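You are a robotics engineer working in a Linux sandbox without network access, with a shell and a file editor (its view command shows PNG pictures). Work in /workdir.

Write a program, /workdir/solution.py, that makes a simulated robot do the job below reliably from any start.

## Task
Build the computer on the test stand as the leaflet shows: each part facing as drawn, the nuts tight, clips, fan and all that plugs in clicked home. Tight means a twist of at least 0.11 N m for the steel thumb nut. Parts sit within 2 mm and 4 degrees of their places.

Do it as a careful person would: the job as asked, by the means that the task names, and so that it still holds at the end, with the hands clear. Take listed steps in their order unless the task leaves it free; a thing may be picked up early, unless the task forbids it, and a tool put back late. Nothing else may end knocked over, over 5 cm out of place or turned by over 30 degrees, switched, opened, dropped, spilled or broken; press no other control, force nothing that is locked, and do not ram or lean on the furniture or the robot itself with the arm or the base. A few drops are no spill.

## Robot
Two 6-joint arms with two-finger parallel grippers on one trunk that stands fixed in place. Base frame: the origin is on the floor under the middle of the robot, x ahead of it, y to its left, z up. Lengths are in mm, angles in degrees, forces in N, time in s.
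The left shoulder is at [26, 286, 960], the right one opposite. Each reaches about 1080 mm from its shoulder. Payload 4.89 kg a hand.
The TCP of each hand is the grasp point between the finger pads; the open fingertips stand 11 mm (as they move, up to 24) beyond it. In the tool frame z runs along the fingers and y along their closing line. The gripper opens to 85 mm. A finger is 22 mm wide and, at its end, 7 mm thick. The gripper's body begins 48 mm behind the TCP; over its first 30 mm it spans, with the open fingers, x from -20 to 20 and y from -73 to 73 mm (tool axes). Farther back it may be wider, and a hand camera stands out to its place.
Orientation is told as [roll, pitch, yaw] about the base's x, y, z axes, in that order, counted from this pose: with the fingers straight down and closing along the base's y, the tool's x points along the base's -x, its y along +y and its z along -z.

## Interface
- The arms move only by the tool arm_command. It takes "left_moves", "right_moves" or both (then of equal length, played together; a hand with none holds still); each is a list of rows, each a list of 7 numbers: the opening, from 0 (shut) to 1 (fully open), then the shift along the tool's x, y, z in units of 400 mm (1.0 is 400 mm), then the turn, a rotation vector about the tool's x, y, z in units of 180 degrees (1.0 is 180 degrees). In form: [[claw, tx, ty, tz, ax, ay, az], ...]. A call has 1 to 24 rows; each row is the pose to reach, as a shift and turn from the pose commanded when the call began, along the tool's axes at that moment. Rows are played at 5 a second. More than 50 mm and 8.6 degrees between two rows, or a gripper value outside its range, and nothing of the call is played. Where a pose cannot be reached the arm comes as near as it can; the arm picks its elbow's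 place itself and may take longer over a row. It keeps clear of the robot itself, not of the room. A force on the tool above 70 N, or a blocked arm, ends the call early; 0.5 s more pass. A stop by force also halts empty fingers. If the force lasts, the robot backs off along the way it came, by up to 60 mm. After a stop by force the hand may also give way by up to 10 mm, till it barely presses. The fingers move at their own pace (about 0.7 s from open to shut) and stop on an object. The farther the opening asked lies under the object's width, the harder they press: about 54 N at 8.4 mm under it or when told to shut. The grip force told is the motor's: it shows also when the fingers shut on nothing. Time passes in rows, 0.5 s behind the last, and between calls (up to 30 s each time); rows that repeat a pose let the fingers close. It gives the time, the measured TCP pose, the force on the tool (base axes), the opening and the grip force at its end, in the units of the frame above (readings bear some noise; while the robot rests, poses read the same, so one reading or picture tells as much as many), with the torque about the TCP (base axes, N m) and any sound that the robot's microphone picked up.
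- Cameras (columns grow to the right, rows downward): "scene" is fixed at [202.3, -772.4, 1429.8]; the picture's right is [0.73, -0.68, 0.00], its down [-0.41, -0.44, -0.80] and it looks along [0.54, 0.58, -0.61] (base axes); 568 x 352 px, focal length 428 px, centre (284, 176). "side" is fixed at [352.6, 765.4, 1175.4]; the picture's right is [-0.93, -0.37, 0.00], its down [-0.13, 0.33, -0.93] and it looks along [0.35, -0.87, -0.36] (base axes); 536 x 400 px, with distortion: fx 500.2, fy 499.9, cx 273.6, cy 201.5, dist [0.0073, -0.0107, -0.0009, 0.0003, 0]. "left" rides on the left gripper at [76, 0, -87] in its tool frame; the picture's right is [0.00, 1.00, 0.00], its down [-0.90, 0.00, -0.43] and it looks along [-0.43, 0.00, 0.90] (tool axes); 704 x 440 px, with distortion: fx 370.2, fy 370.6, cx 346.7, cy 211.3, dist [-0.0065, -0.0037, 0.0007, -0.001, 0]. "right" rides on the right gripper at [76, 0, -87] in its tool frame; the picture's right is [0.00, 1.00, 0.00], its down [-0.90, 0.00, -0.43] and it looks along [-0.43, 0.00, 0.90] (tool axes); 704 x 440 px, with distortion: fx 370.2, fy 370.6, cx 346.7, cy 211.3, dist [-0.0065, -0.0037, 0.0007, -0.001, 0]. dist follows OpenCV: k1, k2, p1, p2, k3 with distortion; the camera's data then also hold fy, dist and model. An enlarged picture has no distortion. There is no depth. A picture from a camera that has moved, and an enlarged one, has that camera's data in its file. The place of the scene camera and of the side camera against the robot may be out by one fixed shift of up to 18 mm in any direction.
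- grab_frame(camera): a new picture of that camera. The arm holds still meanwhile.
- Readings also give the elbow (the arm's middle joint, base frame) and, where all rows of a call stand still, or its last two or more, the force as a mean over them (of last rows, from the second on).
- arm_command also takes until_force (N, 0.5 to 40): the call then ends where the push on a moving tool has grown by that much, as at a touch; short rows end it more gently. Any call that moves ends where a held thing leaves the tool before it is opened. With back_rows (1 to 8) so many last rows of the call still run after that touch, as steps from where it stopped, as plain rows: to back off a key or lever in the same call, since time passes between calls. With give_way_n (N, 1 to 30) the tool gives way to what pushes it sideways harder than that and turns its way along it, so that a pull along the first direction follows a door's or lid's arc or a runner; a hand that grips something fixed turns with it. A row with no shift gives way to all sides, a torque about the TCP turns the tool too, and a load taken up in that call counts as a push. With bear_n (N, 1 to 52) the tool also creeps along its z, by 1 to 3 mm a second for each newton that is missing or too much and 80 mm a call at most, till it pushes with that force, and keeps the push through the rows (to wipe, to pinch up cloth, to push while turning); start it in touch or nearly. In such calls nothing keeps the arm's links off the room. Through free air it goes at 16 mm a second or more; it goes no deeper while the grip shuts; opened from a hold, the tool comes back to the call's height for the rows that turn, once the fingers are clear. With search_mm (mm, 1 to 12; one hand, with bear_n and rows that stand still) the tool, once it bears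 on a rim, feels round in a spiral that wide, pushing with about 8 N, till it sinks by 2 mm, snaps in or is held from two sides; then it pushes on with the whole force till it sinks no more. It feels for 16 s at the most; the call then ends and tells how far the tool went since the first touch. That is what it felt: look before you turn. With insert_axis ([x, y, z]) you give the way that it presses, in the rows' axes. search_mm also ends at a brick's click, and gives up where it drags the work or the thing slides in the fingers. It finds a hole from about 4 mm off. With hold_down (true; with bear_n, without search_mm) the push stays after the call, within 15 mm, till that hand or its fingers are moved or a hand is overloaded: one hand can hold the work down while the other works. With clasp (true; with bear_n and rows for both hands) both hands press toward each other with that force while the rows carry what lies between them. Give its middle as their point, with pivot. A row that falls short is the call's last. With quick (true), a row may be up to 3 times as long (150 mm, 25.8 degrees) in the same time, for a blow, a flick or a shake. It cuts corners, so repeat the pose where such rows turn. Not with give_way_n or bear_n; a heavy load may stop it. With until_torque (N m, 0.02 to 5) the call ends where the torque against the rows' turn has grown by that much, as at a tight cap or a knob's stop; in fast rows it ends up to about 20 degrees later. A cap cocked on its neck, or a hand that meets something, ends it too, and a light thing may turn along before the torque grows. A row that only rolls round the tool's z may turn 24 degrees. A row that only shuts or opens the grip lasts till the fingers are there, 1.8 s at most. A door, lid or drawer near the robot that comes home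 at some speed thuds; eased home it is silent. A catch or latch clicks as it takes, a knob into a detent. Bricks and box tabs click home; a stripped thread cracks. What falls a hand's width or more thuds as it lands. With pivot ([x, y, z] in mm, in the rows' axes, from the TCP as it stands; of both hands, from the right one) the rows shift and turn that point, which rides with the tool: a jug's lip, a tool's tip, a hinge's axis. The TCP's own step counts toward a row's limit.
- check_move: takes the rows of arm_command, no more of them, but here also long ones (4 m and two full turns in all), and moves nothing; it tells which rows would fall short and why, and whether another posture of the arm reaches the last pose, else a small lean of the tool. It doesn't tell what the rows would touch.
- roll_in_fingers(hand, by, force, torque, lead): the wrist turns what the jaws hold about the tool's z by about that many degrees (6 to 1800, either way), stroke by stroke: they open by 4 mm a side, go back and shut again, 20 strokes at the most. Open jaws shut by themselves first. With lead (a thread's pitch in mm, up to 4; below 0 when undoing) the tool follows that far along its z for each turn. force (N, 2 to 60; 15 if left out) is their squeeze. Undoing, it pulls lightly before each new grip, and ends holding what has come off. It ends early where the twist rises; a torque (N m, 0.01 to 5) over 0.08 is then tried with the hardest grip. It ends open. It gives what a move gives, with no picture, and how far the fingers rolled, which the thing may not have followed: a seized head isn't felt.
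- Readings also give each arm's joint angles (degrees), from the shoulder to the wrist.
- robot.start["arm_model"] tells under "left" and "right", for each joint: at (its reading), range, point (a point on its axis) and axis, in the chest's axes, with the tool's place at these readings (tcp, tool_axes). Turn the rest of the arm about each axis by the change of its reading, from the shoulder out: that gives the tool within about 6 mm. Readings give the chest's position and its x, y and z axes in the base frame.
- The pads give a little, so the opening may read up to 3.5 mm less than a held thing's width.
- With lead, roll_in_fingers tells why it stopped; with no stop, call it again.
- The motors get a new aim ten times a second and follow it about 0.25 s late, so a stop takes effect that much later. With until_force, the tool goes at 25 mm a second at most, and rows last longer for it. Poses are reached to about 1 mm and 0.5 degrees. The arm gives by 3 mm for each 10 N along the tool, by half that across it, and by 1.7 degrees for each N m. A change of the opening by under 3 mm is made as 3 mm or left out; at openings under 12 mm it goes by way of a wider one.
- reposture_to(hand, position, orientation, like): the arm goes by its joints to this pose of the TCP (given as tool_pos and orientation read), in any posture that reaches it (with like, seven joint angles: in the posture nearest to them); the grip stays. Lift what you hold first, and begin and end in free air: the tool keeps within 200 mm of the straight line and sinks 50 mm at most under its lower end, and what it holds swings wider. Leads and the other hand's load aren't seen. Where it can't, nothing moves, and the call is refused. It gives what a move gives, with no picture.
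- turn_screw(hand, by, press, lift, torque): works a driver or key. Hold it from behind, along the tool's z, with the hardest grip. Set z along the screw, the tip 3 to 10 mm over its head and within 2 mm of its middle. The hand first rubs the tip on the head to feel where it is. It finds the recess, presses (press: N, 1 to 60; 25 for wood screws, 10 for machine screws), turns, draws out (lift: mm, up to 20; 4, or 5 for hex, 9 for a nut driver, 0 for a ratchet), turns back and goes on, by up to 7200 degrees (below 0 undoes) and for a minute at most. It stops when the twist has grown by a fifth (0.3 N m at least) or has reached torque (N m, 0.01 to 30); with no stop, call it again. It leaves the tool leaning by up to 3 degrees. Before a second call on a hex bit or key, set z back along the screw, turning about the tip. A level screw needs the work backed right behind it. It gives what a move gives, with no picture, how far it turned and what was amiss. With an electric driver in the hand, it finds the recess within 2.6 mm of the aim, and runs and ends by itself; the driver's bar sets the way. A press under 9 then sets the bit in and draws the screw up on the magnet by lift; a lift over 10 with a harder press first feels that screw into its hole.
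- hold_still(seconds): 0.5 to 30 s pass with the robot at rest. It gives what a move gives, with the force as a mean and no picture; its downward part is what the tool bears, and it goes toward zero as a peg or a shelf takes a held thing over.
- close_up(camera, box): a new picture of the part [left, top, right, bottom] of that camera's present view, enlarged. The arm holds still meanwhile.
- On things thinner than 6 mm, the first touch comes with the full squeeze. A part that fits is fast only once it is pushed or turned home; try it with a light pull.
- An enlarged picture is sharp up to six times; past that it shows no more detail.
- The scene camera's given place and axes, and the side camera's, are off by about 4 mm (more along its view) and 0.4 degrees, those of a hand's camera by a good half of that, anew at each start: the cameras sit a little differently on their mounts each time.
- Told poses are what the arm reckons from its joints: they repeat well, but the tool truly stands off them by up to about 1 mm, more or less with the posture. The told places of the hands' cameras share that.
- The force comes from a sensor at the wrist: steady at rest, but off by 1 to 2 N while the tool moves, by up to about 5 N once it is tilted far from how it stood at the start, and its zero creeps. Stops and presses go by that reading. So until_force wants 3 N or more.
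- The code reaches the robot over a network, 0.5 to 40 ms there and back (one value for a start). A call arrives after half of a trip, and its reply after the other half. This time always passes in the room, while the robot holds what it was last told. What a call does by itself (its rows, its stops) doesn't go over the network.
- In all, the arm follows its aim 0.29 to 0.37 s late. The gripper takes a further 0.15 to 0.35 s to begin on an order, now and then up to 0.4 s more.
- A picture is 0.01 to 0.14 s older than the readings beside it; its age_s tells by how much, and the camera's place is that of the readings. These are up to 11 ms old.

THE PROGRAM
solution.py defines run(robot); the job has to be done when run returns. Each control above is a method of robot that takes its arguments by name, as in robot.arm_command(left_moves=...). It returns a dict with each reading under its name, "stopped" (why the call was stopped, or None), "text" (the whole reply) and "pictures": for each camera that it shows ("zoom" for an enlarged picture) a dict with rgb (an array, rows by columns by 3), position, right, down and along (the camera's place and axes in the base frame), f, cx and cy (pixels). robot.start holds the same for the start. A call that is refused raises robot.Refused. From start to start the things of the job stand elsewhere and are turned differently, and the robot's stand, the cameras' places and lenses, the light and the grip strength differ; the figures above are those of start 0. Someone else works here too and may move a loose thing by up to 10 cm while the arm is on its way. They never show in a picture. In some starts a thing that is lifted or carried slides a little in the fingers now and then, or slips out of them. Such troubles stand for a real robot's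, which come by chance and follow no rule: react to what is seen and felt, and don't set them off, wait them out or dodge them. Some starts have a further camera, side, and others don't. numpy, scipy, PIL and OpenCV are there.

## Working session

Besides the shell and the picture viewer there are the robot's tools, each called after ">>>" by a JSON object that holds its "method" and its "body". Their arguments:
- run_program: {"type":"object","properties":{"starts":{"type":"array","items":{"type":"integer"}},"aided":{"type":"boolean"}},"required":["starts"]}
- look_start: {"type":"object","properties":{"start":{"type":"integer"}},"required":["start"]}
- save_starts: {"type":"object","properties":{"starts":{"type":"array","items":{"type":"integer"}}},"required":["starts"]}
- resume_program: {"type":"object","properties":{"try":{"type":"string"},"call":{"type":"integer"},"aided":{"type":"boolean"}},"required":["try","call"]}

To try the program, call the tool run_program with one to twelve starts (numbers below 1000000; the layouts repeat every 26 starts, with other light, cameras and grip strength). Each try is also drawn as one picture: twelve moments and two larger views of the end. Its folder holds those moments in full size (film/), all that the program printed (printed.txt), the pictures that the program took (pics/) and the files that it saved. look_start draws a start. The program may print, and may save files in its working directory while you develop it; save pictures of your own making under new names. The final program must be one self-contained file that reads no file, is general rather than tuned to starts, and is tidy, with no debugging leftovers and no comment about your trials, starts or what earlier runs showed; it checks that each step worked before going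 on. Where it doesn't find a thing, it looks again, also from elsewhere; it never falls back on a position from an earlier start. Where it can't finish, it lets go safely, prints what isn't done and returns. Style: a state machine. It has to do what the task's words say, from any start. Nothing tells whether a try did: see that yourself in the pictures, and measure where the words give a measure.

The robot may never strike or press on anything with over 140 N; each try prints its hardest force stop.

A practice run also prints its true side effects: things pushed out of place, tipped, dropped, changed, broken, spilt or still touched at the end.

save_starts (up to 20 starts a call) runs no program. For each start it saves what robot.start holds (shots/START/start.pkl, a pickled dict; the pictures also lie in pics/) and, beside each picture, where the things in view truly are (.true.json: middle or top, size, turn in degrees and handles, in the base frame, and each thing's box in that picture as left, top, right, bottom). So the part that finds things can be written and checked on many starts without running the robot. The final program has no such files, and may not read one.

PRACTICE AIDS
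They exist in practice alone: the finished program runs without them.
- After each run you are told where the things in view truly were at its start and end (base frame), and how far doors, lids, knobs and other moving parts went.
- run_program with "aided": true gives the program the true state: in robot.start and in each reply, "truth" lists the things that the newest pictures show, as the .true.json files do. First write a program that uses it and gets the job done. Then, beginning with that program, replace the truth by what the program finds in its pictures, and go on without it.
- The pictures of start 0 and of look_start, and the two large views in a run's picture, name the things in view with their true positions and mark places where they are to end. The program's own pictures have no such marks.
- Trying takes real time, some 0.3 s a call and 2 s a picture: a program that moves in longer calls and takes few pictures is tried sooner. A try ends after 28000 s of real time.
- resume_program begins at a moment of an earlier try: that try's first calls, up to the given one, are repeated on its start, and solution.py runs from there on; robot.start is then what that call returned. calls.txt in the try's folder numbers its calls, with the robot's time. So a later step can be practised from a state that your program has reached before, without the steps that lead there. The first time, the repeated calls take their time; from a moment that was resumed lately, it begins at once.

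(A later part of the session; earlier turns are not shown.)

```bash
cd /workdir; cat src/g_kinds.py src/h_detect.py
```

```text
# ----------------------------------------------------------------------------
# Kinds of things: how they lie, how they can be held, and where they go.
# ----------------------------------------------------------------------------

ROUND = 12
BITES = np.array([3.2, 4.5, 5.8, 7.2, 8.6, 10.5, 13.0, 16.0, 20.0, 25.0])
SIDE_STEPS = np.array([-34.0, -26, -19, -13, -8, -5, -2.5, 0, 2.5, 5, 8, 13, 19, 26, 34])


class Grasps:
    """Tool poses in a part's frame, each with the width held, a cost and the number of its group of likes."""

    def __init__(self, tools, widths, costs, groups):
        self.tools, self.widths, self.costs, self.groups = tools, widths, costs, groups

    @staticmethod
    def single(tool, width):
        return Grasps(tool[None], vec(width), vec(0), np.zeros(1, int))


class Grip:
    """Two opposite faces of a part: a box, and the axis along which the fingers close on it."""

    def __init__(self, axis, xs, ys, zs, cost=0.0):
        self.index, self.spans, self.cost = "xyz".index(axis), np.array([xs, ys, zs], float), cost
        self.width = float(np.ptp(self.spans[self.index]))

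    def _face_points(self):
        marks = [np.linspace(low, high, 1 if k == self.index else max(2, int((high - low) / 1.5) + 1))
                 for k, (low, high) in enumerate(self.spans)]
        points = np.array(list(itertools.product(*marks)))
        points[:, self.index] = self.spans[self.index].mean()
        return points

    def placements(self, shape, heavy):
        """Ways to lay the pads on the faces, as rows of Grasps without the group's number."""
        closing, middle, points = np.eye(3)[self.index], self.spans.mean(1), self._face_points()
        for angle in range(0, 360, 10):
            axes = frame_zy(rot(closing, angle) @ np.roll(closing, 1), closing)
            across, _, along = ((points - middle) @ axes).T
            for side in SIDE_STEPS:
                under = np.abs(across - side) < 9.5
                if not under.any():
                    continue
                tips = along[under].min() + BITES
                touch = under & (along < tips[:, None] - 0.3)
                share = touch / touch.sum(1, keepdims=True)
                contacts = share @ points
                spread = np.sqrt(np.maximum(share @ length(points) ** 2 - length(contacts) ** 2, 0.1))
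                lever = length((contacts - shape.centre) * (1 - closing))
                costs = (self.cost + 12 / BITES + 10 / spread + ((share @ across - side) / 5) ** 2
                         + lever / (8 if heavy else 25) + 0.1 * np.maximum(tips - along[under].max() - 7, 0))
                for k in np.flatnonzero((costs < 14) & (tips < along[under].max() + 12)):
                    place = middle + axes @ (side, 0, tips[k] - fingertip_reach(self.width))
                    yield pose(place, axes), costs[k], (angle, round(side / 9))

    def room(self, shape, tools):
        """Whether the hand at each tool pose touches the part nowhere but on the two faces."""
        spans = finger_spans(self.width + 0.7) + body_spans(self.width + 0.7)[:3]
        return Boxes.at(spans, tools).gaps(Boxes.at(shape.hull, np.eye(4)), 0.1) > 0


class Kind:
    """What is known of a kind of thing.

    turns is its symmetry about z; ups are the sides that usually lie up, and other_ups those that may after a fall;
    cell is the grain, in mm, at which it is searched; faint makes up for edges that hardly show;
    entry is how deep it goes into its seat.
    """

    def __init__(self, name, shape, grips=(), count=1, turns=1, ups=(EZ,), other_ups=(), cell=2, faint=1.0, entry=6.0, clicks=True):
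        self.name, self.shape, self.grips, self.count, self.turns = name, shape, grips, count, turns
        self.ups, self.other_ups, self.cell, self.faint, self.entry, self.clicks = ups, other_ups, cell, faint, entry, clicks
        self.symmetries = pose(rotation=yaws(turns))

    def grasps(self):
        rows, groups = [], {}
        for number, grip in enumerate(self.grips):
            found = list(grip.placements(self.shape, heavy=self.shape.radius > 100))
            for (tool, cost, like), fits in zip(found, grip.room(self.shape, np.array([f[0] for f in found]))):
                for flip, spin in enumerate(pose(rotation=yaws(2)) if fits else ()):
                    rows.append((tool @ spin, grip.width, cost, groups.setdefault((number, like, flip), len(groups))))
        return Grasps(*map(np.array, zip(*rows)))

    def side_up(self, placed):
        """The direction, in its own frame, that is up once the thing has settled from a pose."""
        if self.turns == ROUND and abs(placed[2, 2]) < 0.7:
            return unit(placed[2, :3] * (1, 1, 0))
        return max(self.ups + self.other_ups + (-EZ,) * (self.turns == ROUND), key=lambda side: placed[2, :3] @ side)

    def equals(self, placed):
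        """All poses that mean the same; a round thing is first rolled so that its y axis is level."""
        if self.turns == ROUND and abs(placed[2, 2]) < 0.97:
            placed = pose(placed[:3, 3], frame_zy(placed[:3, 2], np.cross(EZ, placed[:3, 2])))
        if self is NUT and placed[2, 2] < 0.5:
            flipped = placed @ pose(2 * self.shape.centre, rot(EY, 180))
            return np.concatenate([side @ self.symmetries for side in (placed, flipped) if side[2, 2] > -0.5])
        return placed @ self.symmetries


def card_kind(name, shape, plug, thickness_grips):
    ends, top = (shape.low[0], shape.high[0]), shape.high[2] - 0.2
    grips = thickness_grips + [Grip("z", square(plug), square(2), (0, top), 1.5)]
    if ends[1] - ends[0] < 78:
        grips.append(Grip("x", ends, square(2), (6.1, top), 0.5))
    return Kind(name, shape, grips, ups=(EY, EZ), other_ups=(-EY,))


BOARD = Kind("mainboard", board_shape(), [Grip(axis, about(25, 22.1), about(-13, 22), (3, 17.2)) for axis in "xy"],
             cell=4, entry=10.1, clicks=False)
NUT = Kind("thumb nut", nut_shape(), [Grip("y", square(3), square(16), (0, 10)), Grip("z", square(12), square(12), (0, 10), 4)],
           count=4, turns=ROUND, other_ups=(EX,), cell=1, entry=7.7, clicks=False)
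PROCESSOR = Kind("processor", processor_shape(), [Grip("x", square(37.5), square(33), (0, 4.6)),
                                                  Grip("y", square(33), square(37.5), (0, 4.6))],
                 other_ups=(-EZ,), faint=1.7, entry=3.5, clicks=False)
STICK = Kind("storage stick", stick_shape(), [Grip("y", square(80), square(22.1), (0, 9.7))],
             other_ups=(-EZ, EY, -EY), entry=3.6)
COOLER = Kind("cooler", cooler_shape(), [Grip("y", square(58), square(58.1), (3, 32)),
                                         Grip("x", square(58.1), square(58), (6.7, 32), 0.5)],
              turns=2, other_ups=(-EZ, EY), entry=16.0, clicks=False)
CLIP = Kind("cooler clip", clip_shape(), [Grip("y", square(1), square(13), (0, 33)), Grip("z", square(8), square(8), (0, 34), 3)],
            count=2, turns=ROUND, ups=(EX,), other_ups=(EZ, -EZ), entry=12.9)
FAN = Kind("fan", fan_shape(), [Grip("y", square(50), square(50.1), (0, 15))], turns=4, other_ups=(-EZ, EX), entry=4.1)
MEMORY = Kind("memory module", memory_shape(), [Grip("x", square(6.35), square(133), (5.9, 31)),
                                                Grip("z", square(2), square(133), (0, 31), 3)],
              count=2, other_ups=(EX, -EX), faint=2.0, entry=15.5)
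POWER = Kind("power module", power_shape(), [Grip("y", (-4, 2), square(52.2), (6.1, 38)),
                                             Grip("x", (-3.1, 4.95), square(44), (15, 35)),
                                             Grip("z", (-3.1, -1.1), square(50), (0, 38), 2)],
             ups=(EX,), other_ups=(-EX, EZ))
NETWORK = card_kind("network card", network_shape(), 26, [Grip("y", (-33, 35), square(2), (33.6, 43.5)),
                                                          Grip("y", (-14, 35), (-2.6, 1), (10, 43.5), 1.5)])
GRAPHICS = card_kind("graphics card", graphics_shape(), 80, [Grip("y", (-55, 56), (-5.1, 1), (10, 53.2)),
                                                             Grip("y", (-13, 29), (-12, 1), (10, 51.6))])
DIAGNOSTIC = card_kind("diagnostic card", diagnostic_shape(), 40, [Grip("y", (-33, -1), square(2), (10, 39.5)),
                                                                   Grip("y", (0, 26), (-5, 1), (17.7, 35.4))])
BEEPER = Kind("beeper", beeper_shape(), [Grip("y", square(1), square(12.5), (6.1, 17.4)),
                                         Grip("z", square(4), square(4), (0, 17.4), 3)],
              turns=ROUND, ups=(EX,), other_ups=(EZ, -EZ), cell=1)
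CELL = Kind("coin cell", cell_shape(), [Grip("y", square(16), square(4.4), (11, 29)),
                                        Grip("x", square(20.8), square(4), (16, 23.4), 2)],
            other_ups=(EY, -EY), cell=1, faint=1.4)

STAND = Kind("test stand", stand_shape(), cell=4)
RACK = Kind("rack", rack_shape(), cell=4)
BLOCK = Kind("block", block_shape(), cell=4)
REST = Kind("board rest", rest_shape(), turns=2, cell=4)
PEDESTAL = Kind("pedestal", pedestal_shape(), turns=4)
LEAFLET = Kind("leaflet", leaflet_shape())

FIXTURES = [RACK, BLOCK, REST]
PARTS = [BOARD, GRAPHICS, NETWORK, DIAGNOSTIC, COOLER, FAN, MEMORY, POWER, STICK, PROCESSOR, CLIP, CELL, BEEPER, NUT]
BOARD_ON_STAND = pose((0, 0, 18 + BOARD_THICKNESS))
LEAFLET_BY_STAND = pose((-5, 122, 0), rot(EX, 59.6))

# The leaflet's steps after the mainboard, each with its seat in the board's frame.
STEPS = [(kind, pose((*place, height))) for kind, places, height in (
    (NUT, BOARD_HOLES, 0.0), (PROCESSOR, [PROCESSOR_AT], 3.9), (STICK, [STICK_AT], 1.8), (COOLER, [PROCESSOR_AT], 8.95),
    (CLIP, STUDS_AT, 15.05), (FAN, [PROCESSOR_AT], 41.0), (MEMORY, MEMORY_AT, 0.6), (POWER, [POWER_AT], 0.6),
    (NETWORK, [NETWORK_AT], 0.6), (GRAPHICS, [GRAPHICS_AT], 0.6), (DIAGNOSTIC, [DIAGNOSTIC_AT], 0.6),
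    (BEEPER, [BEEPER_AT], 0.6), (CELL, [CELL_AT], 0.8)) for place in places]


# ----------------------------------------------------------------------------
# Finding things: templates are tried on the view from above, and the best places are fitted.
# ----------------------------------------------------------------------------

EDGE_BINS = 8
UNSEEN = 0.45


class Template:
    """What a kind shows from above with one side up: patches of colour and edges, as probe points."""

    def __init__(self, kind, up):
        shape, size = kind.shape, 110
        self.rest = shape.resting(up)
        grain = shape.radius / 50
        above = View(np.zeros((size, size, 3), np.uint8), 5000 / grain, (54.5, 54.5), pose(EZ * 5000, np.diag([1, -1, -1])), 1.0)
        pixels = np.indices((size, size), float).reshape(2, -1).T
        depth, owner, colours, _ = trace([(shape, self.rest)], above, pixels)
        points = above.position + above.rays(pixels) * np.where(owner == 0, depth, 5000)[:, None]
        broad, thin = [], []
        for colour in np.unique(colours[owner == 0], axis=0):
            mask = np.all(colours == colour, axis=1).reshape(size, size)
            cells = mask.sum() * (grain / kind.cell) ** 2
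            patch = np.random.default_rng(0).permutation(points[mask.ravel()])[:int(np.clip(math.sqrt(cells), 4, 16))]
            if cells > 10:
                width = 2 * (ndimage.distance_transform_edt(mask).max() - 0.5) * grain
                (broad if width > 1.4 * kind.cell else thin).append((tuple(colour), patch, cells))
        telling = max(broad + thin, key=lambda patch: length(colour_features(patch[0])[1:]))
        mostly_broad = sum(cells for _, _, cells in broad) > 2.3 * sum(cells for _, _, cells in thin)
        self.patches = broad + [patch for patch in thin if patch is telling or not mostly_broad]
        edges = EdgeSamples(shape, self.rest, above, 0.1)
        chosen = np.searchsorted(np.cumsum(edges.clear) / edges.clear.sum(), (np.arange(32) + 0.5) / 32)
        self.edge_headings = np.degrees(np.arctan2(-edges.across[chosen, 1], edges.across[chosen, 0]))
        self.probes = np.concatenate([patch for _, patch, _ in self.patches] + [edges.points[chosen]])
        self.sizes = np.array([len(patch) for _, patch, _ in self.patches] + [len(chosen)])
        self.radius = float(length(points[owner == 0, :2]).max())
        turns = kind.turns if abs(up[2]) > 0.5 else 1
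        count = 1 if turns == ROUND else math.ceil(2 * math.pi * self.radius / turns / (1.6 * kind.cell))
        self.yaws = np.arange(count) * 360.0 / turns / count


@functools.lru_cache(maxsize=None)
def template_of(kind, up):
    return Template(kind, vec(*up))


class TopView:
    """A view laid on a level plane round a point, with maps of where each colour and each edge direction shows."""

    def __init__(self, view, middle, radius, rim, cell):
        self.view, self.cell, self.level = view, cell, middle[2]
        self.size = 2 * int((1.1 * (radius + rim) + 10) / cell) + 1
        self.corner = middle[:2] - cell * (self.size // 2)
        rows, columns = np.indices((self.size, self.size))
        self.places = self.corner + cell * np.stack([columns, rows], -1)
        pixels, depth = view.project(np.dstack([self.places, np.full(rows.shape, self.level)]))
        self.seen = view.holds(pixels, 1) & (depth > 20) & ~view.behind_fingers(pixels)
        stride = int(np.clip(round(0.5 * cell * view.scale_at(middle)), 1, 4))
        self.features = view.sample(pixels, stride)
        self.edges = self._edge_maps(0.03 + 2 * view.grain(stride))
        self.any_edge = functools.reduce(np.maximum, self.edges) * self.seen
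        self.wanted = self.seen & (length(self.places - middle[:2]) < radius)
        self._colours = {}

    def _widened(self, values):
        values = cv2.dilate(np.where(self.seen, values, UNSEEN).astype(np.float32), np.ones((3, 3)))
        return cv2.blur(values, (2, 2), anchor=(0, 0)) / 2 + cv2.blur(values, (2, 2), anchor=(1, 1)) / 2

    def _edge_maps(self, floor):
        gx, gy = (cv2.Sobel(self.features, cv2.CV_32F, *order, scale=0.25) for order in ((1, 0), (0, 1)))
        xx, xy, yy = dot(gx, gx)[..., 0], dot(gx, gy)[..., 0], dot(gy, gy)[..., 0]
        strength = (xx + yy) / (xx + yy + (2 * floor) ** 2)
        double = np.arctan2(2 * xy, xx - yy)
        return [self._widened(strength * np.maximum(np.cos(double - np.float32(2 * np.pi * k / EDGE_BINS)), 0))
                for k in range(EDGE_BINS)]

    def colour(self, colour):
        if colour not in self._colours:
            expected = expected_features(vec(*colour), EZ).astype(np.float32)
            self._colours[colour] = self._widened(colour_match(self.features, expected))
        return self._colours[colour]

    def _seeds(self, template):
        """The cells round which all of a template's colours, and edges, show in about the right amounts."""
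        window = (2 * int(template.radius / self.cell) + 1,) * 2
        amounts = [cv2.boxFilter(np.maximum(self.colour(colour) - UNSEEN, 0), -1, window, normalize=False) / (0.55 * cells)
                   for colour, _, cells in template.patches]
        shares = np.minimum(amounts + [cv2.blur(self.any_edge, window) / 0.25], 1)
        return self.places[(shares.prod(0) > 0.25) & self.wanted]

    def _values(self, template, seeds, probes, every=1):
        """For some of the probes, each yaw (or every second) and each seed, the value of the probe's map."""
        eye, angles = self.view.position, template.yaws[::every]
        points = template.probes[probes]
        grow = ((eye[2] - self.level) / (eye[2] - self.level - points[:, 2]))[:, None, None]
        starts = np.rint((eye[:2] + (seeds - eye[:2]) * grow - self.corner) / self.cell)
        offsets = points[:, None, :1] * direction(angles) + points[:, None, 1:2] * direction(angles + 90)
        patch_layers = np.repeat(EDGE_BINS + np.arange(len(template.patches)), template.sizes[:-1])
        bins = np.rint((template.edge_headings[:, None] + angles) * EDGE_BINS / 180) % EDGE_BINS
        layers = np.vstack([np.tile(patch_layers[:, None], len(angles)), bins])[probes]
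        steps = np.rint(offsets * grow / self.cell) @ (1, self.size, 0) + layers * self.size ** 2
        maps = np.array(self.edges + [self.colour(colour) for colour, _, _ in template.patches])
        return maps.take(steps.astype(np.intp)[:, :, None] + (starts @ (1, self.size)).astype(np.intp)[:, None], mode="clip")

    def matches(self, template, count):
        """The best places of a template, as (score, pose)."""
        seeds, probes = self._seeds(template), np.arange(len(template.probes))
        most = max(80, 6000 // len(template.yaws))
        if len(seeds) > most:
            pieces = np.array_split(seeds, math.ceil(len(seeds) / (4 * most)))
            rough = np.concatenate([self._values(template, piece, probes[::3], 2).sum(0).max(0) for piece in pieces])
            seeds = seeds[np.argsort(-rough)[:most]]
        if not len(seeds):
            return []
        means = np.array([part.mean(0) for part in np.split(self._values(template, seeds, probes), np.cumsum(template.sizes)[:-1])])
        scores = (means[-1] * np.exp(np.average(np.log(0.05 + 0.95 * means[:-1]), 0, template.sizes[:-1]))).T
        best, found = scores.max(1), []
        while len(found) < count and best.max() > 0.15:
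            k = best.argmax()
            found.append((best[k], pose((*seeds[k], self.level), rot(EZ, template.yaws[scores[k].argmax()])) @ template.rest))
            best[length(seeds - seeds[k]) < max(0.35 * template.radius, 10)] = 0
        return found


def candidates(kinds, sights, all_ups=False):
    """Template matches for each kind, the best first, as (score, pose, view).  Sights are (view, middle, radius)."""
    found = {kind: [] for kind in kinds}
    for view, middle, radius in sights:
        for cell in {kind.cell for kind in kinds}:
            alike = [kind for kind in kinds if kind.cell == cell]
            top = TopView(view, middle, radius, max(kind.shape.radius for kind in alike), cell)
            for kind in alike:
                for up in kind.ups + kind.other_ups * all_ups:
                    found[kind] += [(*match, view) for match in top.matches(template_of(kind, tuple(up)), 3 * kind.count)]
    return {kind: sorted(matches, key=lambda match: -match[0]) for kind, matches in found.items()}


def best_views(views, point, count=3):
    """The views that show a point largest, and well inside the picture."""
    rated = []
    for view in views:
        pixel, depth = view.project(point)
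        if depth > 20 and view.holds(pixel, 12) and not view.behind_fingers(pixel):
            rated.append((view.scale_at(point) * unit(view.position - point)[2] ** 2, view))
    return [view for _, view in sorted(rated, key=lambda item: -item[0])[:count]]


def judge(kind, placed, views, others):
    """How well a placed thing explains the views, from 0 to about 1."""
    edges = edge_quality(kind.shape, placed, views, others, budget=200, tolerance=0.5)[0]
    return kind.faint * edges * colour_quality(kind.shape, placed, views, others)


def spun(kind, placed, spin):
    """A pose turned about the thing's middle by a rotation given in its own frame."""
    return placed @ pose(kind.shape.centre - spin @ kind.shape.centre, spin)


def look_alikes(kind, placed):
    """The other ways round that have nearly the outline of a pose."""
    spins = [rot(axis, 180) for axis in (EX, EY, EZ)[:0 if kind is NUT else 1 if kind.turns > 1 else 3]]
    return [spun(kind, placed, spin) for spin in spins + [rot(EZ, 90), rot(EZ, -90)] * (kind is PROCESSOR)]


def near_misses(kind, placed):
    """The poses that a fit may have just missed: levelled, and shifted by one fin."""
    level = spun(kind, placed, rot_between(kind.side_up(placed), placed[2, :3]))
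    pitch = EX * 3.55 if kind is COOLER else EY * 4 if kind is STICK else None
    return [level] + ([] if pitch is None else [level @ pose(pitch), level @ pose(-pitch)])


def refine(kind, start, views, others, reach, thorough=False):
    """Fit a kind to views from a rough pose, trying the other ways round, too.  Gives (score, pose)."""
    lean, budget, finest = 12 if kind.grips else 0.3, 250 if thorough else 120, 0.6 if thorough else 1.0

    def rated(placed):
        usual = min(angle_between(placed[:3, :3] @ up, EZ) for up in kind.ups) < 50 or kind.turns == ROUND
        return judge(kind, placed, views, others) * (1.0 if usual else 0.8), placed

    def fitted(placed, within):
        prior = placed, stiffness((3 * within, 3 * within, 12 if kind.grips else 1), (lean, lean, 10))
        return rated(fit_shape(kind.shape, placed, views, within, prior, others, budget=budget, finest=finest).pose)

    def best_of(results):
        return max(results, key=lambda result: result[0])

    best = fitted(start, reach)
    if best[0] > 0.08:
        rivals = sorted(map(rated, look_alikes(kind, best[1])), key=lambda result: -result[0])[:1 + thorough]
        best = best_of([best] + [fitted(placed, 2) for score, placed in rivals if score > 0.6 * best[0]])
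        best = best_of([best] + [fitted(placed, 2.5) for placed in near_misses(kind, best[1]) * thorough])
    return best


def hole_contrasts(placed, views):
    """For a clip's two ends, how much darker the middle is than the rim; not a number for an end that does not show."""
    ring, contrasts = direction(np.arange(0, 360, 30)), []
    for height, outward in ((0, -EZ), (34, EZ)):
        view = min(views, key=lambda v: angle_between(placed[:3, :3] @ outward, v.position - placed[:3, 3]))
        middle, rim = (np.median(view.sample(view.project(apply(placed, ring * radius + EZ * height))[0])[:, 0]) for radius in (1.3, 4.3))
        shows = angle_between(placed[:3, :3] @ outward, view.position - placed[:3, 3]) < 72
        contrasts.append(rim - middle if shows else np.nan)
    return vec(*contrasts)


def clip_way_round(placed, views):
    """A clip's pose with its hole at the end that shows one."""
    lower, upper = np.nan_to_num(hole_contrasts(placed, views), nan=0.15)
    return placed if lower >= upper else spun(CLIP, placed, rot(EX, 180))
```

```bash
cd /workdir; cat src/i_scene.py src/j_arm.py src/k_travel.py src/l_calib.py
```

```text
# ----------------------------------------------------------------------------
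# The scene: what is where.
# ----------------------------------------------------------------------------

# Boxes in the stand's frame: the benches, the wall, the leaflet's prop, and the neighbours' work on either side.
KEEP_OUT = [((-2000, 2000), (-262, 600), (-740, 0)), ((-2000, 2000), (322, 600), (0, 1200)),
            ((-215, 205), (160, 330), (0, 55)), ((-215, 205), (215, 330), (0, 150)),
            ((-1200, -535), (-230, 330), (0, 55)), ((-1200, -600), (120, 330), (0, 280)),
            ((-1250, -690), (-190, 330), (0, 420)), ((575, 1200), (-330, 100), (0, 45))]
BENCH_AREA = ((-530, 580), (-275, 300))
FREE_BENCH = ((-452, 462), (-240, 280), (0, 0))
USUAL_BENCH_HEIGHT = 740.0
SURE, POSSIBLE = 0.42, 0.2


class Thing:
    """A thing that was found; seat is its place once it is fitted."""

    def __init__(self, kind, placed, score=1.0):
        self.kind, self.pose, self.score = kind, placed, score
        self.seat, self.held = None, False
        self.failed_grasps, self.moves = [], 0

    @property
    def centre(self):
        return apply(self.pose, self.kind.shape.centre)

    @property
    def body(self):
        return self.kind.shape, self.pose

    @property
    def loose(self):
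        return bool(self.kind.grips) and self.seat is None and not self.held

    def boxes(self):
        return Boxes.at(self.kind.shape.hull, self.pose)


class Scene:
    """All that is known to be on the bench or in a hand, and the places at which a sighting proved false."""

    def __init__(self, stand):
        self.stand, self.leaflet = Thing(STAND, stand), Thing(LEAFLET, stand @ LEAFLET_BY_STAND)
        self.things = [self.stand, self.leaflet]
        self.false_sightings = []

    @property
    def level(self):
        return self.stand.pose[2, 3]

    def local(self, points):
        return apply(inverse(self.stand.pose), points)

    def of_kind(self, kind):
        return [thing for thing in self.things if thing.kind is kind]

    def missing(self, kind, score=0.0):
        """How many of a kind are not known with at least that score."""
        return kind.count - sum(thing.score >= score for thing in self.of_kind(kind))

    def near(self, point, gap, but=None):
        """The things, not in a hand, that may come within a gap of a point."""
        return [thing for thing in self.things
                if thing is not but and not thing.held and length(thing.centre - point) < gap + thing.kind.shape.radius]

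    def obstacles(self, but=()):
        return Boxes.joined([Boxes.at(KEEP_OUT, self.stand.pose)] + [t.boxes() for t in self.things if t not in but and not t.held])

    def occluders(self, kind, placed, but=None):
        return [thing.body for thing in self.near(apply(placed, kind.shape.centre), kind.shape.radius + 15, but)]

    def plausible(self, kind, placed, but=None):
        """Whether a pose is on the bench and sunk neither into it nor into another thing."""
        x, y, _ = self.local(apply(placed, kind.shape.centre))
        lowest = apply(placed, kind.shape.vertices)[:, 2].min() - self.level
        if not (BENCH_AREA[0][0] < x < BENCH_AREA[0][1] and BENCH_AREA[1][0] < y < BENCH_AREA[1][1] and -5 < lowest < 85):
            return False
        points = apply(placed, kind.shape.inside[::1 + len(kind.shape.inside) // 150])
        rivals = [thing for thing in self.near(points.mean(0), kind.shape.radius, but)
                  if kind in FIXTURES or thing.kind not in FIXTURES + [PEDESTAL]]
        return all(thing.kind.shape.holds(apply(inverse(thing.pose), points)).mean() < 0.15 for thing in rivals)

    def loose_in(self, boxes, but=None):
        """The loose things that reach into boxes, the highest first."""
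        return sorted((thing for thing in self.things if thing.loose and thing is not but and thing.boxes().gaps(boxes, 1)[0] < 0),
                      key=lambda thing: -thing.centre[2])

    def lying_on(self, thing):
        """The loose thing that would be lifted along with this one, if any."""
        def overlap(lifted, still):
            return -Boxes.at(lifted.kind.shape.hull, shifted(lifted.pose, EZ * vec(4, 9, 16)[:, None]), 0).gaps(still.boxes(), 1)[0]

        near = [other for other in self.near(thing.centre, thing.kind.shape.radius, thing) if other.loose]
        return next((other for other in near if overlap(thing, other) > max(1.5, overlap(other, thing) + 0.5)), None)

    def free_spots(self, thing, up, shoulders):
        """Poses on the bench, the rack and the block in which a thing can lie with a direction up, and their costs."""
        rest = thing.kind.shape.resting(up)
        radius = length(apply(rest, thing.kind.shape.vertices)[:, :2]).max()
        places, rooms = [], []
        for ground in [None] + [holder for holder in self.things if holder.kind in (RACK, BLOCK)]:
            xs, ys, (_, top) = ground.kind.shape.spans[0] if ground else FREE_BENCH
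            axes = [np.linspace(low + 0.8 * radius + 6, high - 0.8 * radius - 6, int((high - low) / 15)) for low, high in (xs, ys)]
            grid = apply((ground or self.stand).pose, list(itertools.product(*axes, [top])))
            around = [Boxes.at(KEEP_OUT[1:], self.stand.pose)] + [t.boxes() for t in self.things if t not in (thing, ground)]
            if ground and radius < 20:
                around.append(Boxes.at(ground.kind.shape.spans[1:], ground.pose))
            if not ground or 1.6 * radius + 12 < min(np.ptp(xs), np.ptp(ys)):
                places.append(grid)
                rooms.append(Boxes.at([((0, 0), (0, 0), (-top, 60))], pose(grid)).gaps(Boxes.joined(around), radius + 32) - radius)
        places, rooms = np.concatenate(places), np.concatenate(rooms)
        costs = 80 / np.maximum(rooms, 1) + length(places - self.stand.pose[:3, 3]) / 200 + 20 * (length((places - thing.centre)[:, :2]) < 50)
        costs += sum(np.maximum(length((places - shoulder)[:, :2]) - 860, 0) / 12 for shoulder in shoulders)
        best = np.argsort(costs)[:min(50, np.sum(rooms > 3))]
        return (pose(places[best, None], yaws(12)) @ rest).reshape(-1, 4, 4), np.repeat(costs[best], 12)

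    def meeting_places(self):
        """Points at which two hands may meet, and their costs: low over the bench is best."""
        places = np.array(list(itertools.product((-400, -290, -190, 0, 190, 290, 400), (-330, -195, -70), (75, 125, 190))))
        return apply(self.stand.pose, places), places[:, 2] / 80 + 4 * (places[:, 1] < BENCH_AREA[1][0]) + (places[:, 0] == 0)

    def covered(self, point, view):
        """Whether a view shows a known part at a point."""
        parts = [thing.body for thing in self.near(point, 10) if thing.kind.grips]
        return trace(parts, view, view.project(point)[0][None])[1][0] >= 0

    def discover(self, sights, kinds, all_ups=False):
        """Look in the sights for the things of these kinds that are not known for sure."""
        views = [view for view, _, _ in sights]
        for kind, matches in candidates([kind for kind in kinds if self.missing(kind, SURE) > 0], sights, all_ups).items():
            wanted, apart = self.missing(kind, SURE), max(0.3 * kind.shape.radius, 9)
            known = [thing.centre for thing in self.of_kind(kind) if thing.score >= SURE and not thing.held]
            known += [place for false_kind, place in self.false_sightings if false_kind is kind]
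            found, tried = [thing for thing in self.of_kind(kind) if thing.score < SURE], []
            self.things = [thing for thing in self.things if thing not in found]
            matches.sort(key=lambda match: -match[0] * (0.4 if self.covered(match[1][:3, 3], match[2]) else 1))
            for _, start, view in matches:
                centre = apply(start, kind.shape.centre)
                sure = [thing.centre for thing in found if thing.score >= SURE]
                if len(sure) >= wanted or len(tried) >= 2 * wanted + 5:
                    break
                if any(length((centre - place)[:2]) < apart for place in known + sure):
                    continue
                if any(shift < 4 and turn < 15 for shift, turn in (distance(start, other) for other in tried)):
                    continue
                tried.append(start)
                chosen = [view] + best_views([v for v in views if v is not view], centre, 2 + 2 * (kind.cell > 2))
                score, placed = refine(kind, start, chosen, self.occluders(kind, start), 2.5 * kind.cell + 2)
                score *= 0.6 if kind.cell == 1 and self.covered(centre, view) else 1
                if score > POSSIBLE and self.plausible(kind, placed):
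                    found.append(Thing(kind, placed, score))
            for thing in sorted(found, key=lambda thing: -thing.score):
                if self.missing(kind) > 0 and self.plausible(kind, thing.pose):
                    self.things.append(thing)

    def relocate(self, thing, views):
        """Fit a loose thing exactly to close views.  Tells whether it is there."""
        kind, others = thing.kind, self.occluders(thing.kind, thing.pose, thing)
        best = refine(kind, thing.pose, views, others, 7, thorough=True)
        if best[0] < 0.55:
            ground = thing.centre * (1, 1, 0) + EZ * max(apply(thing.pose, kind.shape.vertices)[:, 2].min(), self.level)
            matches = candidates([kind], [(view, ground, 12 + 0.5 * kind.shape.radius) for view in views], True)[kind]
            tries = [refine(kind, start, views, others, 2.5 * kind.cell + 2) for _, start, _ in matches[:4]]
            for _, start in sorted(tries, key=lambda result: -result[0])[:2]:
                best = max(best, refine(kind, start, views, others, 2, thorough=True), key=lambda result: result[0])
        if best[0] < POSSIBLE or not self.plausible(kind, best[1], thing):
            return False
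        thing.score, thing.pose = max(best[0], SURE), clip_way_round(best[1], views) if kind is CLIP else best[1]
        return True

    def fit_leaflet(self, views):
        prior = self.leaflet.pose, stiffness((15, 5, 0.3), (0.3, 0.2, 2), self.stand.pose)
        self.leaflet.pose = fit_shape(LEAFLET.shape, self.leaflet.pose, views, 16, prior, budget=100, finest=2).pose


def find_stand(views):
    """The stand's pose in pictures from high above, or None."""
    sights = [(view, view.on_level(view.centre, USUAL_BENCH_HEIGHT), 420) for view in views]
    results = []
    for _, start, view in candidates([STAND], sights)[STAND][:5]:
        chosen = [view] + best_views([v for v in views if v is not view], start[:3, 3], 2)
        placed = fit_shape(STAND.shape, start, chosen, 16, (start, stiffness(30, (0.3, 0.3, 10))), budget=200, finest=3).pose
        results.append((judge(STAND, placed, chosen, ()), placed))
    score, placed = max(results, key=lambda result: result[0], default=(0, None))
    return placed if score > POSSIBLE else None


def bench_gain(views, stand=None):
    """The gains that make the commonest greyish colour, round the stand if that is known, the bench's grey."""
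    places = [(x, y, 0) for x in range(-400, 400, 12) for y in range(-240, 110, 12) if x < -135 or y < -125]
    colours = []
    for view in views:
        pixels = np.mgrid[:view.width:9, :view.height:9].reshape(2, -1).T if stand is None else view.project(apply(stand, places))[0]
        pixels = pixels[view.holds(pixels) & ~view.behind_fingers(pixels)].astype(int)
        colours.append(cv2.blur(view.rgb, (5, 5))[pixels[:, 1], pixels[:, 0]])
    colours = np.concatenate(colours).astype(float)
    colours = colours[::1 + len(colours) // 800]
    features = colour_features(colours) * (0.4, 1, 1)
    alike = length(features[:, None] - features) < 0.05
    greyish = length(features[:, 1:]) < 0.3
    return np.float32(BENCH / np.median(colours[alike[(alike.sum(1) * greyish).argmax()]], axis=0))


# ----------------------------------------------------------------------------
# One arm with its hand and camera.
# ----------------------------------------------------------------------------

FULL_OPENING = 85.0
JOINT_MARGIN = 3.0
ROWS_A_CALL = 24


class Trouble(Exception):
    """A step did not work; the state machine looks again and tries anew."""


def camera_pose(picture):
    axes = np.column_stack([picture["right"], picture["down"], picture["along"]])
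    return pose(picture["position"], Rotation.from_matrix(axes).as_matrix())


class Grasp:
    """How a hand holds a thing: the thing's pose in the tool's frame, and the width between the pads."""

    def __init__(self, thing, hold, width):
        self.thing, self.hold, self.width = thing, hold, width


class Arm:
    """Keeps the commanded pose (aim), the last readings, the camera's calibration and the hand's grasp."""

    def __init__(self, robot, name):
        start = robot.start
        self.robot, self.name = robot, name
        self.kinematics = Kinematics(start["arm_model"][name], pose(start["chest position"], np.array(start["chest axes"]).T))
        self._read(start)
        self.aim, self.asked = self.pose, min(self.opening, FULL_OPENING)
        picture = start["pictures"][name]
        self.told_mount = self.mount = inverse(self.pose) @ camera_pose(picture)
        self.focal, self.centre = picture["f"], vec(picture["cx"], picture["cy"])
        self.size = vec(*picture["rgb"].shape[1::-1])
        self.gain = np.ones(3, np.float32)
        self.grasp = None
        self.snaps = 0

    def _read(self, reply):
        angles = Rotation.from_euler("xyz", reply[self.name + "_orientation"], degrees=True)
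        self.pose = pose(reply[self.name + "_tool_pos"], angles.as_matrix() @ FINGERS_DOWN)
        self.force = vec(*reply[self.name + "_ft_force"])
        self.opening = reply[self.name + "_opening"]

    @property
    def posture(self):
        return self.kinematics.solve(self.aim)

    @property
    def held_pose(self):
        return self.pose @ self.grasp.hold

    def reaches(self, tools):
        return self.kinematics.ease(tools) >= JOINT_MARGIN

    def boxes(self, postures, opening, grasp=None):
        """Boxes round arm, hand and what a grasp holds, tagged by posture."""
        postures = np.reshape(postures, (-1, 6))
        tools = self.kinematics.forward(postures)
        groups = [link_boxes(self.kinematics, postures), Boxes.at(finger_spans(opening) + body_spans(opening), tools)]
        return Boxes.joined(groups + ([Boxes.at(grasp.thing.kind.shape.hull, tools @ grasp.hold)] if grasp else []))

    def fingers(self):
        """The fingers as they stand, as bodies that may hide things."""
        return [(pad_shape(self.opening), self.pose), (finger_shape(self.opening), self.pose)]

    def play(self, poses, openings=None, **options):
        """Go through poses, one a row, with one opening for all or one for each.  Gives the reason of a stop."""
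        openings = np.clip(np.broadcast_to(self.asked if openings is None else openings, len(poses)), 0, FULL_OPENING)
        for first in range(0, len(poses), ROWS_A_CALL):
            piece = slice(first, first + ROWS_A_CALL)
            steps = inverse(self.aim) @ np.array(poses[piece])
            turns = Rotation.from_matrix(steps[:, :3, :3]).as_rotvec(degrees=True)
            rows = np.column_stack([openings[piece] / FULL_OPENING, steps[:, :3, 3] / 400, turns / 180])
            reply = self.robot.arm_command(**{self.name + "_moves": rows.tolist()}, **options)
            self._read(reply)
            self.asked = float(openings[piece][-1])
            self.snaps += "snap" in reply["text"] or "click" in reply["text"]
            if reply["stopped"]:
                self.aim = self.pose
                return reply["stopped"]
            last = poses[piece][-1]
            self.aim = pose(last[:3, 3], rot_from_vector(rot_vector(last)))
        return None

    def follow(self, poses, openings=None):
        """Go through poses where nothing should stop the arm."""
        stop = self.play(poses, openings)
        if stop:
            raise Trouble(f"the {self.name} arm was stopped: {stop}")

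    def go(self, goal, step=15.0, opening=None):
        """Go straight to a pose and come to rest."""
        self.follow(line_of_poses(self.aim, goal, step, 6) + [goal] * 2, opening)

    def feel(self, goal, force, step=4.0):
        """Go straight toward a pose until the push has grown by a force.  Tells whether it touched."""
        return self.play(line_of_poses(self.aim, goal, step, 2) + [goal], until_force=force) is not None

    def set_opening(self, opening):
        self.follow([self.aim] * 4, opening)

    def bearing(self, tool, point, force):
        """The aim with which the arm, giving as it does, stays at a pose while it bears on a point with a force."""
        along = tool[:3, 2]
        torque = np.cross(point - tool[:3, 3], force) / 1000
        return pose(tool[:3, 3] + 0.15 * (force + along * (force @ along)), rot_from_vector(1.7 * torque) @ tool[:3, :3])

    def look(self, point=None, half=None):
        """An undistorted picture: the whole view, or enlarged to about half (mm) above and below a point."""
        low, extent = vec(0, 0), self.size
        if point is not None:
            local = apply(inverse(self.pose @ self.mount), point)
            depth = max(local[2], 30.0)
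            extent = self.size * float(np.clip(2 * self.focal * half / depth / self.size[1], 1 / 6, 1))
            low = np.clip(self.centre + self.focal * local[:2] / depth - extent / 2, 0, self.size - extent)
        corners = [int(round(v)) for v in (*low, *(low + extent))]
        picture = self.robot.close_up(camera=self.name, box=corners)["pictures"]["zoom"]
        self.pose = camera_pose(picture) @ inverse(self.told_mount)
        view = View(picture["rgb"], picture["f"], (picture["cx"], picture["cy"]), self.pose @ self.mount, self.gain)
        view.tool, view.blockers = self.pose, self.fingers()
        return view


# ----------------------------------------------------------------------------
# Travel through free air.
# ----------------------------------------------------------------------------

TRAVEL_GAP = 12.0
CRUISE_HEIGHT = 62.0


def home_posture(swing=-20.0):
    """Drawn back and high, with the camera on the bench; swing turns the arm inward."""
    return vec(swing, -20, 100, 92, 90, 0)


def postures_between(kinematics, start, goal, step=40.0):
    """Postures from start (left out) to goal, so close together that each is one row."""
    count = max(1, math.ceil(np.abs(goal - start).max() / 12))
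    while True:
        postures = np.linspace(start, goal, count + 1)
        tools = kinematics.forward(postures)
        shifts, turns = distance(tools[:-1], tools[1:])
        excess = max(shifts.max() / step, turns.max() / 8)
        if excess <= 1:
            return postures[1:]
        count = math.ceil(count * excess)


def climb(arm, tool, height):
    """Postures from a tool pose (left out) upward, drawn toward the shoulder as far as reach demands; None if out of reach."""
    back = unit((arm.kinematics.base - tool[:3, 3]) * (1, 1, 0))
    shares = np.linspace(0, 1, math.ceil(height / 25) + 1)[1:, None]
    for pull in (0, 0.2, 0.5, 1.0):
        postures = arm.kinematics.solve(shifted(tool, height * (shares * EZ + shares ** 2 * pull * back)))
        if np.all(arm.kinematics.margin(postures) > 1):
            return postures
    return None


def find_route(arm, goal, opening, obstacles, level):
    """The lowest clear route to a tool pose, as rows of tool poses, or None.

    But for short hops the hand first rises over all that may lie unseen on the bench.
    """
    kinematics, tools = arm.kinematics, np.array([arm.aim, goal])
    ends = kinematics.solve(tools)
    if np.isnan(ends).any() or kinematics.margin(ends[1]) < 1:
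        return None
    boxes = arm.boxes(ends, opening, arm.grasp)
    end_gaps = boxes.gaps(obstacles, TRAVEL_GAP)
    if end_gaps[1] < 0.3:
        return None
    lowest = np.array([(boxes.centres - boxes.extents)[boxes.tags == k, 2].min() for k in (0, 1)]) - level
    shift, turn = distance(*tools)
    cruises = [CRUISE_HEIGHT + extra for extra in (0, 18, 36, 60, 100, 160, 250)]
    home = home_posture(ends[:, 0].mean()) + vec(0, 12, 0, 0, 0, ends[:, 5].mean())
    tried = set()
    for cruise, by_home in [(0, False)] * int(shift < 70 and turn < 20) + [(c, False) for c in cruises] + [(c, True) for c in cruises[1::2]]:
        heights = np.maximum(cruise - lowest, 0) * (cruise > 0)
        up, down = (climb(arm, tool, height) for tool, height in zip(tools, heights))
        if up is None or down is None or (*heights, by_home) in tried:
            continue
        tried.add((*heights, by_home))
        up, down = np.vstack([ends[:1], up]), np.vstack([ends[1:], down])[::-1]
        stops = [up[-1]] + [home] * by_home + [down[0]]
        across = [postures_between(kinematics, a, b) for a, b in zip(stops, stops[1:])]
        path = np.vstack([up, up[-1:], *across, down])
        fine = np.vstack([path, (path[1:] + path[:-1]) / 2])
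        rows = kinematics.forward(fine)
        needed = np.min([gap - 1 + 0.15 * distance(rows, tool)[0] for gap, tool in zip(end_gaps, tools)], axis=0)
        shifts, turns = distance(rows[:len(path) - 1], rows[1:len(path)])
        if shifts.max() < 49 and turns.max() < 8.5 and np.all(
                arm.boxes(fine, opening, arm.grasp).gaps(obstacles, TRAVEL_GAP) >= np.minimum(needed, TRAVEL_GAP)):
            return list(rows[1:len(path)])
    return None


def sight_lines(eye, points):
    """Thin boxes from an eye to just short of each point, tagged by point."""
    spans = np.asarray(points) - eye
    halves = np.column_stack([np.full((len(spans), 2), 0.5), length(spans) / 2 - 3])
    return Boxes(eye + unit(spans) * halves[:, 2:], frame_zy(spans, vec(0.6, 0.8, 0)), halves, np.arange(len(spans)))


def eye_at(point, tilt, azimuth, range_mm):
    return point + range_mm * (EZ * math.cos(math.radians(tilt)) + direction(azimuth) * math.sin(math.radians(tilt)))


def viewpoints(arm, eye, point):
    """Tool poses with the camera at an eye and a point just above its fingers in the picture, the handiest first."""
    cameras = pose(eye, frame_zy(point - eye, direction(np.arange(0, 360, 15)) + 1e-3 * EZ) @ rot(EX, -7))
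    tools = cameras @ inverse(arm.mount)
    postures = arm.kinematics.solve(tools)
    costs = (0.3 * np.abs(postures - arm.posture).max(1) + np.abs(postures[:, 4] - 90) + 0.2 * np.abs(postures[:, 5])
             + angle_between(tools[:, :3, 2], -EZ))
    usable = np.flatnonzero(arm.kinematics.margin(postures) >= JOINT_MARGIN)
    return tools[usable[np.argsort(costs[usable])]]


# ----------------------------------------------------------------------------
# Calibrating a hand's camera.
# ----------------------------------------------------------------------------

def calibrate(arm, pad_views, stand_views, stand, reaches):
    """Find the camera's true mount from pictures of the own finger pads and of the stand.  Gives the stand's pose."""
    shape = stand_shape()
    loose = np.r_[[4.0] * 3, [0.5] * 3, [20.0] * 3, 0.5, 0.5, 5.0]
    for reach in reaches:
        terms = []
        for view in pad_views + stand_views:
            view.camera = view.tool @ arm.mount
            if view in stand_views:
                samples = EdgeSamples(shape, stand, view, reach)
            else:
                bare = View(view.rgb, view.focal, view.centre, view.camera, view.gain)
                samples = EdgeSamples(*view.blockers[0], bare, reach / 2, view.blockers[1:])
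            if samples.count > 3:
                of_camera = -samples.jacobian(view.position) @ np.kron(np.eye(2), view.camera[:3, :3])
                terms.append((samples, np.hstack([of_camera, samples.jacobian(stand[:3, 3]) * (view in stand_views)])))
        so_far = inverse(arm.told_mount) @ arm.mount
        lean = rot_vector(rot_between(EZ, stand[:3, 2]))
        bias = -np.r_[so_far[:3, 3], rot_vector(so_far), 0, 0, 0, lean] / loose ** 2
        change, _ = anneal(terms, np.diag(loose ** -2.0), bias, 0.6 * reach)
        arm.mount = arm.mount @ pose(change[:3], rot_from_vector(change[3:6]))
        stand = moved(stand, change[6:], stand[:3, 3])
    for view in pad_views + stand_views:
        view.camera = view.tool @ arm.mount
    return stand
```

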